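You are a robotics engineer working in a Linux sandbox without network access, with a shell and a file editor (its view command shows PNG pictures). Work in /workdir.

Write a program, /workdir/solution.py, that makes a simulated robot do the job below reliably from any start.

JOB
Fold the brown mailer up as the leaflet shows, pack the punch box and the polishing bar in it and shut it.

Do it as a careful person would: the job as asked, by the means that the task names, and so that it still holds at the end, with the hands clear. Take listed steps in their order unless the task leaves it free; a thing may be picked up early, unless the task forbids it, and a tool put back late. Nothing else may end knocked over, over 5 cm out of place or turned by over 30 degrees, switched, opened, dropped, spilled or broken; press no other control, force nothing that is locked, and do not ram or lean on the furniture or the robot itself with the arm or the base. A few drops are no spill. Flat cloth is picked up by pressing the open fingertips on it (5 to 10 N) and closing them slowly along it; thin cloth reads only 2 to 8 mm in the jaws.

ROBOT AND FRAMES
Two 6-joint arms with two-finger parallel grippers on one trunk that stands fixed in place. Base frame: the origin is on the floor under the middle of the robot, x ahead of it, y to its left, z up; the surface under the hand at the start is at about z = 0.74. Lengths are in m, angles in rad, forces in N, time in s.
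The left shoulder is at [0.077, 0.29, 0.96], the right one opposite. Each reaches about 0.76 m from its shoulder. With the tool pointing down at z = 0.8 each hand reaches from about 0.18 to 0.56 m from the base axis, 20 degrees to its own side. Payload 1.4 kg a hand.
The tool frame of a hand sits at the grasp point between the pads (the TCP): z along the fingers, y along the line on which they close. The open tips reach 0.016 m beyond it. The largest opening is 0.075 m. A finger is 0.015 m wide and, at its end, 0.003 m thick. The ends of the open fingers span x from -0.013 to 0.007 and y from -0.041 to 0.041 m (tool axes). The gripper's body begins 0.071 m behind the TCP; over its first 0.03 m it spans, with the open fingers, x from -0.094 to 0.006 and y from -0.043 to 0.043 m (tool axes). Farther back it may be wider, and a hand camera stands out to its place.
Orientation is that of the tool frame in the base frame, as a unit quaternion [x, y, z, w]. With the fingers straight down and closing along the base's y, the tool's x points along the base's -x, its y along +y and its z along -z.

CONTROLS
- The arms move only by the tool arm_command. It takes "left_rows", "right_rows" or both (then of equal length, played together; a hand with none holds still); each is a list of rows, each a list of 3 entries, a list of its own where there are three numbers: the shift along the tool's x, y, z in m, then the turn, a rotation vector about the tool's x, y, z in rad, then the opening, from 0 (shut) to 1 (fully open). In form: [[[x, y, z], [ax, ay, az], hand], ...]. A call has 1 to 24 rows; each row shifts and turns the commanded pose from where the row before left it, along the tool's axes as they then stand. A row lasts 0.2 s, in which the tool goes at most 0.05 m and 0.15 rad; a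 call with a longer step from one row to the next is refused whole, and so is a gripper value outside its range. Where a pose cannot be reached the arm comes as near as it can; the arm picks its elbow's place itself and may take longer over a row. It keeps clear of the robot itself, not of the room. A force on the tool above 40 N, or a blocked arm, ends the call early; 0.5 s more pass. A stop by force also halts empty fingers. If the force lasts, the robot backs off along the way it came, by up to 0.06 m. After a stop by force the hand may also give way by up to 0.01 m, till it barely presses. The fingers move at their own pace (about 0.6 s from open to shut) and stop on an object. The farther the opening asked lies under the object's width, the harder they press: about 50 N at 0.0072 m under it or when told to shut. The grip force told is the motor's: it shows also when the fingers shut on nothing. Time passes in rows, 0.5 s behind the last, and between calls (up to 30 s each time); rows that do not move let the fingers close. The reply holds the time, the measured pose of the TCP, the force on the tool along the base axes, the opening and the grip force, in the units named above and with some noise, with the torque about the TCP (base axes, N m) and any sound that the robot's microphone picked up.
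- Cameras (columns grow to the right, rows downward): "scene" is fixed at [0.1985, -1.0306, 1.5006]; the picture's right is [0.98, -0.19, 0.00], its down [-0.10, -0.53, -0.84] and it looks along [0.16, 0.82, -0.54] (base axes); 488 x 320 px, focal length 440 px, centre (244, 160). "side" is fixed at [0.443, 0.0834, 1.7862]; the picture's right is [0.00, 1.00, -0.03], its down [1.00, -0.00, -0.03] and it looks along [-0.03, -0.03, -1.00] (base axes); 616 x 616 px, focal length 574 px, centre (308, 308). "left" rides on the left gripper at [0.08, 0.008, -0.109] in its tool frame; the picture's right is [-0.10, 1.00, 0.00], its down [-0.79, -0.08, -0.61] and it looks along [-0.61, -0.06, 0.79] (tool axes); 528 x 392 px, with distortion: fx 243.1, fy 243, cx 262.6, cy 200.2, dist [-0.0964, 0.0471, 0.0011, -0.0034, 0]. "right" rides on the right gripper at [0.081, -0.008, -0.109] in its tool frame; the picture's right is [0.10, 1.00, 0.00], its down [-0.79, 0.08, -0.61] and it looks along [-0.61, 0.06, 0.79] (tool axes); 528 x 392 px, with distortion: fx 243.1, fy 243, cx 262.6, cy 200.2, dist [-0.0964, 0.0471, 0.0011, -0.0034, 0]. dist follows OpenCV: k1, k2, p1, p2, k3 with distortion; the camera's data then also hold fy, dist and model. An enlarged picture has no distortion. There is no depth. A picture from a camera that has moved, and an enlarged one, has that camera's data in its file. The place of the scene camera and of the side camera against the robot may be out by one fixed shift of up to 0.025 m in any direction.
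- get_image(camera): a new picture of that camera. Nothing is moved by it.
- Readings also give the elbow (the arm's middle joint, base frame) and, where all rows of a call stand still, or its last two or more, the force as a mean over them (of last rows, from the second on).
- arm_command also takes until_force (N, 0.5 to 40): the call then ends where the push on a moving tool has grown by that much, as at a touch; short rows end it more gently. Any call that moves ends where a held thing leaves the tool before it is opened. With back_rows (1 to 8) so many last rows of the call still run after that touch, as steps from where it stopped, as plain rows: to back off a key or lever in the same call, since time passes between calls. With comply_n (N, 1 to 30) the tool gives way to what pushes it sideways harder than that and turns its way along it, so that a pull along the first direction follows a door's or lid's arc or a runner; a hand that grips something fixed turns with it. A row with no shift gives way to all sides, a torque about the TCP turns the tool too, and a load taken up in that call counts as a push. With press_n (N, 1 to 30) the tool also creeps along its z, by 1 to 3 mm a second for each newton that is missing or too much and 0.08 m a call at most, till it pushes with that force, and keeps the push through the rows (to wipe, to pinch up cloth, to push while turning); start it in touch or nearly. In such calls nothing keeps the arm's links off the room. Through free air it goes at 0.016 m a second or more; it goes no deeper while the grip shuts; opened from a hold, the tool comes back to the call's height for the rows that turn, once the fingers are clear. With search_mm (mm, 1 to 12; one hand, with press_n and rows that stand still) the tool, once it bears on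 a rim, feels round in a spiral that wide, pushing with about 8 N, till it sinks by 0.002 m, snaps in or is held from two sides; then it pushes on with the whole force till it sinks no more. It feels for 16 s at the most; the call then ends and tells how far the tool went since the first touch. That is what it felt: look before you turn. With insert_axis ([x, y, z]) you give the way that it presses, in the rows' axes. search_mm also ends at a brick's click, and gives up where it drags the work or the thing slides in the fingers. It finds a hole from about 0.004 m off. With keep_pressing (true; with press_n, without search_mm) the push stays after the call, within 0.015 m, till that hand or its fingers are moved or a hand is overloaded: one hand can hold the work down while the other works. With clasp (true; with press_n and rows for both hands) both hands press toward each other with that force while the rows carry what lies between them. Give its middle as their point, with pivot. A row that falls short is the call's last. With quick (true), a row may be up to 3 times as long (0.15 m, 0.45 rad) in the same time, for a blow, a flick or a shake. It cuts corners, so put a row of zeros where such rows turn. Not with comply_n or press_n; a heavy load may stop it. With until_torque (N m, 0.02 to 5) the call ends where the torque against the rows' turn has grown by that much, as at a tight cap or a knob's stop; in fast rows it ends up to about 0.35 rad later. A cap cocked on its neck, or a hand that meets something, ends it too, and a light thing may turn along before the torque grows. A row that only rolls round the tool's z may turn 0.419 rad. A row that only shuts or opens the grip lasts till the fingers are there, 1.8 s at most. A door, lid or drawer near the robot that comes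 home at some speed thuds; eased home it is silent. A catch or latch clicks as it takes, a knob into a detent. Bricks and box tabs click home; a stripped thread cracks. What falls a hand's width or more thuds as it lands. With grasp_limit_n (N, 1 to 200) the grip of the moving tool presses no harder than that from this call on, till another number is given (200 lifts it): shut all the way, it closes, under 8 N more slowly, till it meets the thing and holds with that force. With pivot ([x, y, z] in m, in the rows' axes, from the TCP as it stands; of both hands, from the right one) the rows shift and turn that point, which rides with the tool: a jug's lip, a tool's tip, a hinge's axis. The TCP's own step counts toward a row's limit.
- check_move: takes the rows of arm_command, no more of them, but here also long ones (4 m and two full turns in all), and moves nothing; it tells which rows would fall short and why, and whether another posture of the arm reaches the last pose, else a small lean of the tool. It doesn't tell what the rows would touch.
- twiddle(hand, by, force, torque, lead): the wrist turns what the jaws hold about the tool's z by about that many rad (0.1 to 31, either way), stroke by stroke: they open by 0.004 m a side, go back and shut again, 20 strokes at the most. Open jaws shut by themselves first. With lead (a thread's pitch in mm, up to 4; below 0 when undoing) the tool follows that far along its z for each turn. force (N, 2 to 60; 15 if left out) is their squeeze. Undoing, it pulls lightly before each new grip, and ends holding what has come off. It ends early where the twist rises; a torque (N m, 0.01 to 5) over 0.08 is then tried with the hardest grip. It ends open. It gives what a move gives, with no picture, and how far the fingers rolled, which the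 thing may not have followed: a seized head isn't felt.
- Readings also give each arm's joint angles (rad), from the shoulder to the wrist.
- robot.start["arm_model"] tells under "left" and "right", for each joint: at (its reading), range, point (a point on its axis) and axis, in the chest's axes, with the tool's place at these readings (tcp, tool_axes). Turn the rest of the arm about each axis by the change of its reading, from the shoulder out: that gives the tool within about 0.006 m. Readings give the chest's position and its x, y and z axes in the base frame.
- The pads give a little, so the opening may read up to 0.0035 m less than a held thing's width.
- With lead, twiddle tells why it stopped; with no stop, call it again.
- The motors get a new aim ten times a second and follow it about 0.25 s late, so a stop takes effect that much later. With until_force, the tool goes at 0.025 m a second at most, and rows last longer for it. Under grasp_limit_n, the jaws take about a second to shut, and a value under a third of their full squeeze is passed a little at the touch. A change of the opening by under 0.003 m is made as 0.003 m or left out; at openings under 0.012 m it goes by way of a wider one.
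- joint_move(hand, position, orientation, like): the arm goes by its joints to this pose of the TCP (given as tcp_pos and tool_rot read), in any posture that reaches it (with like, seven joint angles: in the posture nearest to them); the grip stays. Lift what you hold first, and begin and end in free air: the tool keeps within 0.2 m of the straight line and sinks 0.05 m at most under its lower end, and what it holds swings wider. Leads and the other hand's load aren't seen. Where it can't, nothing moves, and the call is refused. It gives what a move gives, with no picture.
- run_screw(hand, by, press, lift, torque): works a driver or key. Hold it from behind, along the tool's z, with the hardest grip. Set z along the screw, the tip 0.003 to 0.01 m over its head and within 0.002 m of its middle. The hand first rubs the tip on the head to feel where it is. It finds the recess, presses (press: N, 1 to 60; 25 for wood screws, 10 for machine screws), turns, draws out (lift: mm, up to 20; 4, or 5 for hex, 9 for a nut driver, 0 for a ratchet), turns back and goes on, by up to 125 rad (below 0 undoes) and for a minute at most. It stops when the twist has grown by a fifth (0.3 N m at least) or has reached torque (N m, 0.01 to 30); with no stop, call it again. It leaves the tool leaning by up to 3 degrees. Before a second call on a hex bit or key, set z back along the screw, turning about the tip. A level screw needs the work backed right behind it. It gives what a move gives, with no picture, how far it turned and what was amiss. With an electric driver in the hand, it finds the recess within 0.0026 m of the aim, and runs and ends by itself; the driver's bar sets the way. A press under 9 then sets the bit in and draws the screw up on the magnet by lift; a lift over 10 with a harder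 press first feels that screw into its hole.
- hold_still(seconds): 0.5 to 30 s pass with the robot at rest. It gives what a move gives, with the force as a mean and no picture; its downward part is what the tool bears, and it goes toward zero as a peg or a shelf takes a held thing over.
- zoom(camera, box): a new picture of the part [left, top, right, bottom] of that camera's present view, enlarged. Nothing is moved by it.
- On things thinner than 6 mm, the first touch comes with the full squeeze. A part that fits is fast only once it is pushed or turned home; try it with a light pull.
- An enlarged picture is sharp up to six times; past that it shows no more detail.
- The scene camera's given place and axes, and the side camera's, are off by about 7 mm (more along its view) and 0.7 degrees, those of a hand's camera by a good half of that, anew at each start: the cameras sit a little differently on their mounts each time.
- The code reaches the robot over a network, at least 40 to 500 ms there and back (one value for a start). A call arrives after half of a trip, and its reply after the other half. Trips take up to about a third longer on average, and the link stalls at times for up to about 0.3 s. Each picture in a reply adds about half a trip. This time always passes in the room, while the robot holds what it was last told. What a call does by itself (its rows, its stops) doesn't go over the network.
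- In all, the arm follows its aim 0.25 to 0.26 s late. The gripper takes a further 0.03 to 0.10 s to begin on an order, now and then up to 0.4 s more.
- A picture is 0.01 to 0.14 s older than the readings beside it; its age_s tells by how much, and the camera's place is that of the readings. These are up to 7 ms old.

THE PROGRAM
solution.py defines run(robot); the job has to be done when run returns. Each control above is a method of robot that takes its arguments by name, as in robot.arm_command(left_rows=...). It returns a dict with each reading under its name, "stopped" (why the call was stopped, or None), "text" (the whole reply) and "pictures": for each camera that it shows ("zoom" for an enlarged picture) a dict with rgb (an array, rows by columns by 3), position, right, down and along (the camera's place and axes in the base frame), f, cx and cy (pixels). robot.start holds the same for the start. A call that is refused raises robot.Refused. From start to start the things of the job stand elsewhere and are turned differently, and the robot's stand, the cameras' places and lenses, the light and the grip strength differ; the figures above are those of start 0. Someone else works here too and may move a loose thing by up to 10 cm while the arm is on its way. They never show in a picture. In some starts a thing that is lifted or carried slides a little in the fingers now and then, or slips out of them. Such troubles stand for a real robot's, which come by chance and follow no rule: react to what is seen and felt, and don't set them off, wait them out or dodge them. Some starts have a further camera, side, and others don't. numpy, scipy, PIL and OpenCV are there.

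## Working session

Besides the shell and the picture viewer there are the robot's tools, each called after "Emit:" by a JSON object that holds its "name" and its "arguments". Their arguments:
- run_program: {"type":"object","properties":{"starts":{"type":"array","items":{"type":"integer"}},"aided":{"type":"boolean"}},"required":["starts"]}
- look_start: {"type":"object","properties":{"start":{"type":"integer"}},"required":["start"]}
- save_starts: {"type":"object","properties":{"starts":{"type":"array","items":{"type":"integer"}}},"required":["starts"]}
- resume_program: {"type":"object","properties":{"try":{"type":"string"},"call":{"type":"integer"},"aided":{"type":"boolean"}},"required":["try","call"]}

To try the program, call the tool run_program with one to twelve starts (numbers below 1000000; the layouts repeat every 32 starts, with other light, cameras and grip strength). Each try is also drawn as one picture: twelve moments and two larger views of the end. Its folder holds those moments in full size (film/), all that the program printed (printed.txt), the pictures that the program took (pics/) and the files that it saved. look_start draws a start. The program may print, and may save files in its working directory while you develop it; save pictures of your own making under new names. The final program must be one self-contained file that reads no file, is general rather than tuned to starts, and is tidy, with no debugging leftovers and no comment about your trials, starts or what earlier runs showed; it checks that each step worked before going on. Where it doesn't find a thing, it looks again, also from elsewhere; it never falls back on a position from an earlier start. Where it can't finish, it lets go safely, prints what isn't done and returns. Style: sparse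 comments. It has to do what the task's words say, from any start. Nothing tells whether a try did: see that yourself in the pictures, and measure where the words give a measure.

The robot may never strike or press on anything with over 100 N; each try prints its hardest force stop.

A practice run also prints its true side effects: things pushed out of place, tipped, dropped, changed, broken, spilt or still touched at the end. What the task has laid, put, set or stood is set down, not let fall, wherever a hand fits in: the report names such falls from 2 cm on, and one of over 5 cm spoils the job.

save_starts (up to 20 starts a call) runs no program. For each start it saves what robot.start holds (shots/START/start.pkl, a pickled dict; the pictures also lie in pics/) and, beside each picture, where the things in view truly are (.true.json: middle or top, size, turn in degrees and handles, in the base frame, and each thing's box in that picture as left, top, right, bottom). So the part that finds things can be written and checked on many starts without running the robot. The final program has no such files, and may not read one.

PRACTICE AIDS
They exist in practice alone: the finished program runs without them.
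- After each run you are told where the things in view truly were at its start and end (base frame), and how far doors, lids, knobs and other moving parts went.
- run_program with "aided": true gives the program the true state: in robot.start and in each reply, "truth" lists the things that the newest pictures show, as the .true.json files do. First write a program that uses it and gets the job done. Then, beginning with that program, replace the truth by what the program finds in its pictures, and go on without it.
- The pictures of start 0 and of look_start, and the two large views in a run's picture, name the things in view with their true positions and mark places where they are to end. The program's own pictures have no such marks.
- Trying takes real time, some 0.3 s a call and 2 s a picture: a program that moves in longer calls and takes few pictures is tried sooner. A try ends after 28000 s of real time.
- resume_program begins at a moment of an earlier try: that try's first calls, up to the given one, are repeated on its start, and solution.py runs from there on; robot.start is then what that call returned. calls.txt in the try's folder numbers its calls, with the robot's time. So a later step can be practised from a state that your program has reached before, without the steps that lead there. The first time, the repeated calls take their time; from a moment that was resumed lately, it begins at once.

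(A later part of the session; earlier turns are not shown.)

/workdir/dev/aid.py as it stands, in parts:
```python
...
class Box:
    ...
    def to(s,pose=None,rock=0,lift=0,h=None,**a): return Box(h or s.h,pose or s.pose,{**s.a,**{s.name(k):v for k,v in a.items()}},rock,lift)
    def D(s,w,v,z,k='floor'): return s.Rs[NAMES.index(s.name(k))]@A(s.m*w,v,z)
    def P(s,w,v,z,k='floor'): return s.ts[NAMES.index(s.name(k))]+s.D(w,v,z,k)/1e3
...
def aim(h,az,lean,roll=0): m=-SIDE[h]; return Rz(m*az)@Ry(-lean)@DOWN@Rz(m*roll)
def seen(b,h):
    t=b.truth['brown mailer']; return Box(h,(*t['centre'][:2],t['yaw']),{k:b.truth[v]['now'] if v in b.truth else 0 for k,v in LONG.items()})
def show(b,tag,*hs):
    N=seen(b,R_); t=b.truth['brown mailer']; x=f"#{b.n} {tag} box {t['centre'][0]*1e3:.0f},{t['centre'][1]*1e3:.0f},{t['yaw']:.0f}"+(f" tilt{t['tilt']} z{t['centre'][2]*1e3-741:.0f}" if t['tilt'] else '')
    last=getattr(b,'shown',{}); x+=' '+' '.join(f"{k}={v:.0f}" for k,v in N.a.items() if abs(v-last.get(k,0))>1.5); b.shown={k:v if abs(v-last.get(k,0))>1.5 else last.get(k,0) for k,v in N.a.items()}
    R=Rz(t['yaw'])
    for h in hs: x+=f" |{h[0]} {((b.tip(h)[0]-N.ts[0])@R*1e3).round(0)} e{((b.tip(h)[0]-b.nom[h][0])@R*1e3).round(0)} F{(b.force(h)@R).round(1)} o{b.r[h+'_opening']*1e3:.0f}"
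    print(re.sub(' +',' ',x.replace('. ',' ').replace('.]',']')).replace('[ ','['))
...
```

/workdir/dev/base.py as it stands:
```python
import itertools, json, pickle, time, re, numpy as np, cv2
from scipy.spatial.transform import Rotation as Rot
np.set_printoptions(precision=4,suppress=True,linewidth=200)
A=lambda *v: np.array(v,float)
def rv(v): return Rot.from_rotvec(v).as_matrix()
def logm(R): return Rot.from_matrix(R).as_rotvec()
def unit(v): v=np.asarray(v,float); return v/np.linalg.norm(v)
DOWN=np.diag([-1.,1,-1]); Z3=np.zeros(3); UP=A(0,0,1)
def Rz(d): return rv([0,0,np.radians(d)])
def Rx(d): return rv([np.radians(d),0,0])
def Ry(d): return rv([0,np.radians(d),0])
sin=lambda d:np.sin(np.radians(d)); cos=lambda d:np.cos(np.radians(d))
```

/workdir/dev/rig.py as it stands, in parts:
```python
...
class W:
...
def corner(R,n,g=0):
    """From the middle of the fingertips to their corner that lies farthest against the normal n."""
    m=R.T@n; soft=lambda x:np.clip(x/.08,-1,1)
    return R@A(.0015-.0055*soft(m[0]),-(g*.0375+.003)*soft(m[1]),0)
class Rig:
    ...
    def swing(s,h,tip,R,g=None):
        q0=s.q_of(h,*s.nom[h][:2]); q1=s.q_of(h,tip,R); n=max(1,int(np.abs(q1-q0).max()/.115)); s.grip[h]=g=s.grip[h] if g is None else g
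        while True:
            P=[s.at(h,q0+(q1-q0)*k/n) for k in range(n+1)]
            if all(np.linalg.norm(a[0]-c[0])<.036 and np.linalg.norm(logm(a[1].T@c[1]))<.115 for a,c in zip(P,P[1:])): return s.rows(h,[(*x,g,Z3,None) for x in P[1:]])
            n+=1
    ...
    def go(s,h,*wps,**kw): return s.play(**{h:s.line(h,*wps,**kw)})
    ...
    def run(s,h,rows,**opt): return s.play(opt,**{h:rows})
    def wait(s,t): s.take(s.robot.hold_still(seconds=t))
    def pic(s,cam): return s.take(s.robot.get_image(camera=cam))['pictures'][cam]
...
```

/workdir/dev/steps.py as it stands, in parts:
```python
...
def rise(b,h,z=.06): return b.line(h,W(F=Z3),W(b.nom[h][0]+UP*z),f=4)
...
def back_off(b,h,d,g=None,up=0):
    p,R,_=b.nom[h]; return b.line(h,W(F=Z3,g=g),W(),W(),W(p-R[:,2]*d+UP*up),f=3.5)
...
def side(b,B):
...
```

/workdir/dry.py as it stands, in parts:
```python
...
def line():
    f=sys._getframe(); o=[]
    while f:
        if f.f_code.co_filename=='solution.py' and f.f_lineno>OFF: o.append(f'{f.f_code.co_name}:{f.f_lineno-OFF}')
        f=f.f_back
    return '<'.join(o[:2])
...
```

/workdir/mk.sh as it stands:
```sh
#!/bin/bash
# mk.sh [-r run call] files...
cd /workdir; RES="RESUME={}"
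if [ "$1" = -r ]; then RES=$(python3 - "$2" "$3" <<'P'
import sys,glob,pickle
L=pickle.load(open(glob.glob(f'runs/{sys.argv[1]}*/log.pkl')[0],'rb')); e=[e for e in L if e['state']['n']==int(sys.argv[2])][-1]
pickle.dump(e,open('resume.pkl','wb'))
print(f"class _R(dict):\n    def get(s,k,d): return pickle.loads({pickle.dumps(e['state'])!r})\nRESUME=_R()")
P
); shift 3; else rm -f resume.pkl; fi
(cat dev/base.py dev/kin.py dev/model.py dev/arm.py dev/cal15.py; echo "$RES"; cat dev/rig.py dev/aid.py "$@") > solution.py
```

Emit:
{"name": "resume_program", "arguments": {"try": "053_start15", "call": 184, "aided": true}}

```text
start 15: the program ran to its end; ended at 563 s after 48 calls; force stops 0; side effects: none; picture: runs/060_start15/film.png
truly, at the start (base frame, m): brown mailer middle [0.432, 0.01, 0.741], turned -82.0 degrees; punch box middle [0.43, 0.319, 0.748], turned -140.0 degrees; brown mailer inside top [0.436, 0.011, 0.743], turned -82.0 degrees; polishing bar middle [0.533, -0.288, 0.748], turned -51.0 degrees; brown mailer left front ear middle [0.343, 0.093, 0.741], turned to -0.0 degrees (shut 90.0, open 0.0); brown mailer left outer wall middle [0.416, 0.117, 0.741], turned to -0.0 degrees (shut 90.0, open 0.0); brown mailer left wall top middle [0.411, 0.149, 0.741], turned to -0.0 degrees (shut 90.0, open 0.0); brown mailer left inner wall middle [0.407, 0.181, 0.741], turned to -0.0 degrees (shut 90.0, open 0.0); brown mailer front wall middle [0.356, -0.001, 0.741], turned to 0.0 degrees (shut 90.0, open 0.0); brown mailer left back ear middle [0.493, 0.116, 0.741], turned to 0.0 degrees (shut 90.0, open 0.0); brown mailer right front ear middle [0.372, -0.096, 0.741], turned to -0.0 degrees (shut 90.0, open 0.0); brown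 mailer back wall middle [0.509, 0.021, 0.741], turned to -0.0 degrees (shut 90.0, open 0.0); brown mailer right outer wall middle [0.448, -0.097, 0.741], turned to -0.0 degrees (shut 90.0, open 0.0); brown mailer left lid wing middle [0.57, 0.12, 0.741], turned to 0.0 degrees (shut 90.0, open 0.0); brown mailer right wall top middle [0.453, -0.129, 0.741], turned to -0.0 degrees (shut 90.0, open 0.0); brown mailer right back ear middle [0.521, -0.073, 0.741], turned to 0.0 degrees (shut 90.0, open 0.0)
truly, at the end (base frame, m): brown mailer middle [0.434, -0.007, 0.741], turned -84.0 degrees; polishing bar middle [0.438, -0.003, 0.768], turned 95.0 degrees; brown mailer tuck flap middle [0.383, -0.013, 0.844], turned to 58.6 degrees (shut 90.0, open 0.0); brown mailer lid middle [0.443, -0.006, 0.827], turned to 52.8 degrees (shut 90.0, open 0.0); brown mailer left lid wing middle [0.423, 0.059, 0.81], turned to 91.4 degrees (shut 90.0, open 0.0); brown mailer left wall top middle [0.426, 0.068, 0.8], turned to 93.8 degrees (shut 90.0, open 0.0); brown mailer right lid wing middle [0.438, -0.073, 0.81], turned to 91.3 degrees (shut 90.0, open 0.0); brown mailer front wall middle [0.387, -0.012, 0.771], turned to 90.8 degrees (shut 90.0, open 0.0); brown mailer right wall top middle [0.442, -0.082, 0.801], turned to 82.4 degrees (shut 90.0, open 0.0); brown mailer left front ear middle [0.399, 0.065, 0.769], turned to 89.4 degrees (shut 90.0, open 0.0); brown mailer left inner wall middle [0.426, 0.064, 0.771], turned to 85.5 degrees (shut 90.0, open 0.0); brown mailer left outer wall middle [0.425, 0.071, 0.771], turned to 89.6 degrees (shut 90.0, open 0.0); brown mailer back wall middle [0.481, -0.002, 0.771], turned to 91.2 degrees (shut 90.0, open 0.0); brown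 mailer right inner wall middle [0.442, -0.078, 0.773], turned to 96.8 degrees (shut 90.0, open 0.0); brown mailer right front ear middle [0.416, -0.085, 0.769], turned to 89.4 degrees (shut 90.0, open 0.0); brown mailer right outer wall middle [0.443, -0.085, 0.771], turned to 89.6 degrees (shut 90.0, open 0.0)
truly, parts that move: brown mailer left front ear turns from 90 (shut) to 0 (open) degrees: -0 at the start, -0 to 89.4 on the way, 89.4 at the end; brown mailer left outer wall turns from 90 (shut) to 0 (open) degrees: -0 at the start, -0 to 89.6 on the way, 89.6 at the end; brown mailer left wall top turns from 90 (shut) to 0 (open) degrees: -0 at the start, -0 to 94.4 on the way, 93.8 at the end; brown mailer left inner wall turns from 90 (shut) to 0 (open) degrees: -0 at the start, -0 to 85.5 on the way, 85.5 at the end; brown mailer front wall turns from 90 (shut) to 0 (open) degrees: 0 at the start, 0 to 91.3 on the way, 90.8 at the end; brown mailer left back ear turns from 90 (shut) to 0 (open) degrees: 0 at the start, 0 to 0 on the way, 0 at the end; brown mailer right front ear turns from 90 (shut) to 0 (open) degrees: -0 at the start, -0 to 89.4 on the way, 89.4 at the end; brown mailer back wall turns from 90 (shut) to 0 (open) degrees: -0 at the start, -0 to 91.3 on the way, 91.2 at the end
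  wing 28 44 true 37 er-1 F3.3 0.0
  wing 61 58 true 50 er-2 F2.1 0.1
  wing 75 73 true 66 er-0 F2.3 0.2
  wing 90 92 true 88 er1 F2.5 0.2
  wing 105 103 true 101 er-1 F2.2 0.1
#191 squeezed box 424,0,-83 front=90 back=90 fearL=89 bearL=89 outerL=90 topL=94 innerL=85 fearR=89 bearR=89 outerR=90 topR=83 innerR=96 wingR=160 |r [43 44 97] e[4 -2 -1] F[-2.5 1.2 -0.6] o14
#194 out box 424,0,-83 wingR=91
#195 shut box 424,0,-83 |r [17 50 181] e[-1 -1 -1] F[-0.3 0.3 -0.3] o2
#196 bent box 424,0,-83 tuck=72 |r [18 20 162] e[0 1 2] F[0.3 -0.6 0.6] o2 |l [-58 44 98] e[-2 -3 -4] F[-0.2 -2.4 -10.1] o2
#197 open box 424,0,-83 tuck=70 |r [20 10 151] e[-0 0 1] F[1 -2.3 -1.2] o33
  tuck 87 82 true 82 er-0 F6.2 0.0
  tuck 99 95 true 98 er-1 F6.4 0.1
  tuck 112 110 true 117 er-3 F6.6 0.2
  tuck 124 123 true 132 er-4 F6.7 0.3
#202 waited box 424,0,-83 tuck=132 |r [23 15 119] e[3 3 3] F[-0.9 1.9 -3.7] o33
#203 eased box 424,0,-83 lid=-2 tuck=74 |r [18 13 157] e[-2 -0 1] F[0 -0 0] o32
#205 held box 424,0,-83 tuck=66 |r [18 31 161] e[-0 0 2] F[0 -0.2 0.3] o2
#206 swapped box 424,-1,-83 |r [17 29 158] e[-0 -1 -2] F[0.2 -0.4 -6.5] o2
  wing 28 34 true 23 er-1 F3.3 0.0
  wing 51 51 true 44 er2 F2.9 0.2
  wing 68 65 true 59 er-1 F2.9 -0.0
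  wing 82 81 true 78 er-3 F3.2 0.1
  wing 98 99 true 99 er1 F3.3 0.2
  wing 105 107 true 108 er-0 F3.2 0.1
#214 squeezed box 424,-1,-83 lid=0 wingL=160 |l [-42 42 98] e[-2 -4 -1] F[2.1 0.9 -1.5] o14
#217 out box 424,-1,-83 wingL=92
#218 alone box 424,-1,-83 lid=7
#220 pushed box 424,-1,-83 lid=23 tuck=94 |l [-22 9 129] e[-2 -3 -3] F[0.5 0.5 -2.3] o52
#221 vee box 424,-1,-83 lid=29 tuck=113 |l [-22 1 118] e[-2 -8 -2] F[1 1.2 -3.6] o36
#222 vee box 424,-1,-83 lid=43 tuck=120 |l [-22 -14 104] e[-2 -6 -5] F[0.2 0.6 -3.3] o33
#223 vee box 424,-1,-83 lid=57 |l [-23 -23 87] e[-2 -5 -4] F[2 1.5 -5 ] o33
#224 in box 425,-1,-83 lid=72 |l [-24 -24 70] e[-3 -3 -6] F[1.1 0.8 -4.5] o36
#225 let go box 426,-1,-83 lid=68 tuck=109 |l [-23 -22 73] e[-2 -0 -3] F[0.7 0.7 -1 ] o53
#226 off box 426,-1,-83 lid=39 tuck=74 |l [-41 -22 147] e[-0 -1 1] F[-1 -0.7 0.8] o53
#227 down box 434,-7,-84 front=91 lid=86 tuck=49 |l [-6 -31 64] e[-0 1 1] F[0.3 0.1 -10.6] o0
#229 free box 434,-7,-84 lid=53 tuck=59
#230 later box 434,-7,-84
```

```bash
cd /workdir
cat > dev/m.py <<'E'
DRY=False
def main(b):
    B=seen(b,R_); h=R_; R=aim(h,75,30); P=lambda l:B.to(lid=l).P(35,178,-1.5,'lid')-corner(R,UP)
    b.run(h,b.swing(h,P(60)+B.D(.05,0,.05),R,0)+b.line(h,P(62)+UP*.01)+b.line(h,W(P(70)),W(P(72),F=-2.5*UP),v=.006)); show(b,'on',h,L)
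    b.run(L,back_off(b,L,.08,.62)); show(b,'off',h)
    b.go(h,W(P(82),F=-4*UP),W(P(91),F=-5*UP),W(F=-9*UP),v=.006); show(b,'down',h); b.wait(20); b.run(h,rise(b,h)); show(b,'free'); b.wait(10); show(b,'later'); b.pic('scene')
E
./mk.sh -r 060 224 dev/steps.py dev/m.py && python3 dry.py
```

```text
dry ok 4 calls 563 scall 1 main:204: HANDS 3
call 2 main:205: HANDS 3
```

```bash
cd /workdir && sed -i 's/R=aim(h,75,30)/R=aim(h,80,42)/; s/P(35,178/P(42,178/' dev/m.py && ./mk.sh -r 060 224 dev/steps.py dev/m.py && python3 dry.py
```

```text
dry ok 4 calls 563 s
```

Emit:
{"name": "resume_program", "arguments": {"try": "060_start15", "call": 224, "aided": true}}

```text
start 15: the program ran to its end; ended at 563 s after 7 calls; force stops 0; side effects: none; picture: runs/061_start15/film.png
truly, at the start (base frame, m): brown mailer middle [0.432, 0.01, 0.741], turned -82.0 degrees; punch box middle [0.43, 0.319, 0.748], turned -140.0 degrees; brown mailer inside top [0.436, 0.011, 0.743], turned -82.0 degrees; polishing bar middle [0.533, -0.288, 0.748], turned -51.0 degrees; brown mailer left front ear middle [0.343, 0.093, 0.741], turned to -0.0 degrees (shut 90.0, open 0.0); brown mailer left outer wall middle [0.416, 0.117, 0.741], turned to -0.0 degrees (shut 90.0, open 0.0); brown mailer left wall top middle [0.411, 0.149, 0.741], turned to -0.0 degrees (shut 90.0, open 0.0); brown mailer left inner wall middle [0.407, 0.181, 0.741], turned to -0.0 degrees (shut 90.0, open 0.0); brown mailer front wall middle [0.356, -0.001, 0.741], turned to 0.0 degrees (shut 90.0, open 0.0); brown mailer left back ear middle [0.493, 0.116, 0.741], turned to 0.0 degrees (shut 90.0, open 0.0); brown mailer right front ear middle [0.372, -0.096, 0.741], turned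 to -0.0 degrees (shut 90.0, open 0.0); brown mailer back wall middle [0.509, 0.021, 0.741], turned to -0.0 degrees (shut 90.0, open 0.0); brown mailer right outer wall middle [0.448, -0.097, 0.741], turned to -0.0 degrees (shut 90.0, open 0.0); brown mailer left lid wing middle [0.57, 0.12, 0.741], turned to 0.0 degrees (shut 90.0, open 0.0); brown mailer right wall top middle [0.453, -0.129, 0.741], turned to -0.0 degrees (shut 90.0, open 0.0); brown mailer right back ear middle [0.521, -0.073, 0.741], turned to 0.0 degrees (shut 90.0, open 0.0)
truly, at the end (base frame, m): brown mailer middle [0.423, 0.0, 0.741], turned -86.0 degrees; punch box middle [0.425, -0.001, 0.751], turned 95.0 degrees; brown mailer inside top [0.427, 0.001, 0.743], turned -86.0 degrees; polishing bar middle [0.427, 0.004, 0.768], turned 93.0 degrees; brown mailer right wall top middle [0.428, -0.075, 0.801], turned to 82.4 degrees (shut 90.0, open 0.0); brown mailer left wall top middle [0.418, 0.075, 0.8], turned to 93.9 degrees (shut 90.0, open 0.0); brown mailer lid middle [0.423, 0.0, 0.798], turned to 91.5 degrees (shut 90.0, open 0.0); brown mailer right lid wing middle [0.429, -0.066, 0.777], turned to 91.3 degrees (shut 90.0, open 0.0); brown mailer right inner wall middle [0.428, -0.071, 0.773], turned to 96.8 degrees (shut 90.0, open 0.0); brown mailer right front ear middle [0.401, -0.077, 0.77], turned to 89.4 degrees (shut 90.0, open 0.0); brown mailer right outer wall middle [0.428, -0.078, 0.771], turned to 89.6 degrees (shut 90.0, open 0.0); brown mailer left lid wing middle [0.42, 0.067, 0.777], turned to 91.5 degrees (shut 90.0, open 0.0); brown mailer left outer wall middle [0.417, 0.079, 0.771], turned to 89.5 degrees (shut 90.0, open 0.0); brown mailer left inner wall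 middle [0.418, 0.072, 0.771], turned to 85.3 degrees (shut 90.0, open 0.0); brown mailer tuck flap middle [0.378, -0.003, 0.77], turned to 88.1 degrees (shut 90.0, open 0.0); brown mailer front wall middle [0.375, -0.003, 0.771], turned to 89.1 degrees (shut 90.0, open 0.0)
truly, parts that move: brown mailer left front ear turns from 90 (shut) to 0 (open) degrees: -0 at the start, -0 to -0 on the way, -0 at the end; brown mailer left outer wall turns from 90 (shut) to 0 (open) degrees: -0 at the start, -0 to 89.6 on the way, 89.5 at the end; brown mailer left wall top turns from 90 (shut) to 0 (open) degrees: -0 at the start, -0 to 94.4 on the way, 93.9 at the end; brown mailer left inner wall turns from 90 (shut) to 0 (open) degrees: -0 at the start, -0 to 85.3 on the way, 85.3 at the end; brown mailer front wall turns from 90 (shut) to 0 (open) degrees: 0 at the start, 0 to 89.6 on the way, 89.1 at the end; brown mailer left back ear turns from 90 (shut) to 0 (open) degrees: 0 at the start, 0 to 0 on the way, 0 at the end; brown mailer right front ear turns from 90 (shut) to 0 (open) degrees: -0 at the start, -0 to 89.4 on the way, 89.4 at the end; brown mailer back wall turns from 90 (shut) to 0 (open) degrees: -0 at the start, -0 to 91.3 on the way, 91.3 at the end
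#225 on box 426,-1,-84 front=90 back=91 lid=75 tuck=112 fearL=89 bearL=89 outerL=90 topL=94 innerL=85 wingL=92 fearR=89 bearR=89 outerR=90 topR=82 innerR=97 wingR=91 |r [39 -24 83] e[1 -4 -3] F[-0.9 0.6 -2.9] o0 |l [-25 -27 67] e[-4 -6 -9] F[0.2 0.3 -3.3] o38
#226 off box 423,0,-86 tuck=102 |r [40 -19 83] e[1 -2 -2] F[-0.7 0.3 -2.6] o0
#227 down box 423,0,-86 lid=92 tuck=88 |r [43 -21 60] e[4 -1 -2] F[-1.5 0.3 -9.8] o0
#229 free box 423,0,-86 
#230 later box 423,0,-86
```

```bash
cd /workdir
cat lay.py; python3 lay.py | cut -c1-170; python3 - <<'E'
import cv2,numpy as np
for k in range(2):
    ims=[]
    for n in range(16*k,16*k+16):
        import glob
        f=glob.glob(f'/workdir/shots/{n}/pics/*side.png')[0]; im=cv2.resize(cv2.imread(f),(380,380),interpolation=cv2.INTER_AREA)[60:330]; cv2.putText(im,str(n),(5,20),0,.7,(0,0,255),2); ims.append(im)
    cv2.imwrite(f'/workdir/pics/lay{k}.png',np.vstack([np.hstack(ims[i:i+4]) for i in range(0,16,4)]))
E
```

```text
import glob,json,numpy as np
def truth(n):
    T={}
    for f in glob.glob(f'shots/{n}/pics/*.true.json'):
        d=json.load(open(f))
        for t in (d if isinstance(d,list) else d['things']): T[t['name']]=t
    return T
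if __name__=='__main__':
  for n in range(32):
    T=truth(n); print(n,*[f"({T[k]['centre'][0]:.2f},{T[k]['centre'][1]:.2f},{T[k]['yaw']:.0f})" for k in('brown mailer','punch box','polishing bar')],[k for k in T if not k.startswith('brown') and k not in('punch box','polishing bar')])
0 (0.44,0.01,-121) (0.47,0.32,-146) (0.35,-0.27,19) []
1 (0.45,-0.02,11) (0.34,0.34,-161) (0.56,-0.21,-111) ['white tray']
2 (0.41,-0.04,-61) (0.50,0.19,14) (0.47,-0.42,-55) ['white tray', 'battery cover', 'battery cell', 'cell block']
3 (0.55,0.11,133) (0.63,0.29,-179) (0.53,-0.28,-59) ['white tray']
4 (0.43,-0.04,149) (0.49,0.29,-6) (0.58,-0.26,-81) []
5 (0.39,0.10,-166) (0.50,0.29,179) (0.27,-0.24,76) ['battery cover', 'battery cell']
6 (0.35,-0.05,-134) (0.28,0.16,22) (0.33,-0.35,156) []
7 (0.41,0.09,-171) (0.44,0.38,0) (0.49,-0.24,-50) []
8 (0.41,0.07,-97) (0.42,0.36,125) (0.43,-0.29,-141) []
9 (0.45,-0.01,-111) (0.44,0.36,62) (0.62,-0.19,4) ['battery cover', 'white tray', 'battery cell', 'cell block']
10 (0.41,-0.04,-49) (0.35,0.27,-157) (0.32,-0.34,123) []
11 (0.49,-0.10,30) (0.47,0.25,44) (0.50,-0.39,42) ['white tray']
12 (0.51,0.18,-173) (0.52,0.36,-102) (0.43,-0.17,123) ['battery cover']
13 (0.44,0.07,52) (0.51,0.34,-148) (0.37,-0.19,99) ['battery cover']
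14 (0.45,-0.08,-109) (0.50,0.28,-52) (0.46,-0.39,148) ['battery cover', 'white tray', 'battery cell', 'cell block']
15 (0.43,0.01,-82) (0.43,0.32,-140) (0.53,-0.29,-51) []
16 (0.47,0.01,-126) (0.52,0.25,177) (0.51,-0.38,-110) []
17 (0.46,0.03,-68) (0.43,0.30,-24) (0.57,-0.36,110) []
18 (0.40,0.05,-77) (0.45,0.42,173) (0.35,-0.28,-74) []
19 (0.45,-0.12,-43) (0.38,0.14,132) (0.40,-0.36,-95) []
20 (0.47,-0.21,10) (0.41,0.25,5) (0.43,-0.44,-121) ['white tray']
21 (0.42,-0.01,149) (0.36,0.24,-128) (0.34,-0.31,11) []
22 (0.41,-0.10,-102) (0.61,0.18,-27) (0.54,-0.33,105) ['battery cover']
23 (0.35,-0.11,118) (0.31,0.32,-155) (0.29,-0.31,-124) []
24 (0.43,0.04,-73) (0.63,0.30,-88) (0.45,-0.24,-76) ['white tray', 'battery cover', 'battery cell', 'cell block']
25 (0.45,-0.07,-134) (0.40,0.12,-49) (0.41,-0.36,-78) ['battery cover', 'battery cell']
26 (0.39,-0.12,-106) (0.37,0.16,-42) (0.30,-0.41,-90) []
27 (0.42,0.11,-111) (0.50,0.37,-33) (0.53,-0.17,124) ['white tray']
28 (0.46,0.03,156) (0.44,0.28,172) (0.46,-0.30,-50) ['battery cover']
29 (0.43,0.00,-76) (0.50,0.27,63) (0.64,-0.24,7) ['battery cover', 'white tray', 'battery cell', 'cell block']
30 (0.40,0.13,-111) (0.45,0.42,91) (0.40,-0.26,54) []
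31 (0.40,0.04,-93) (0.51,0.28,7) (0.36,-0.22,-171) ['battery cover', 'white tray', 'battery cell', 'cell block']
```

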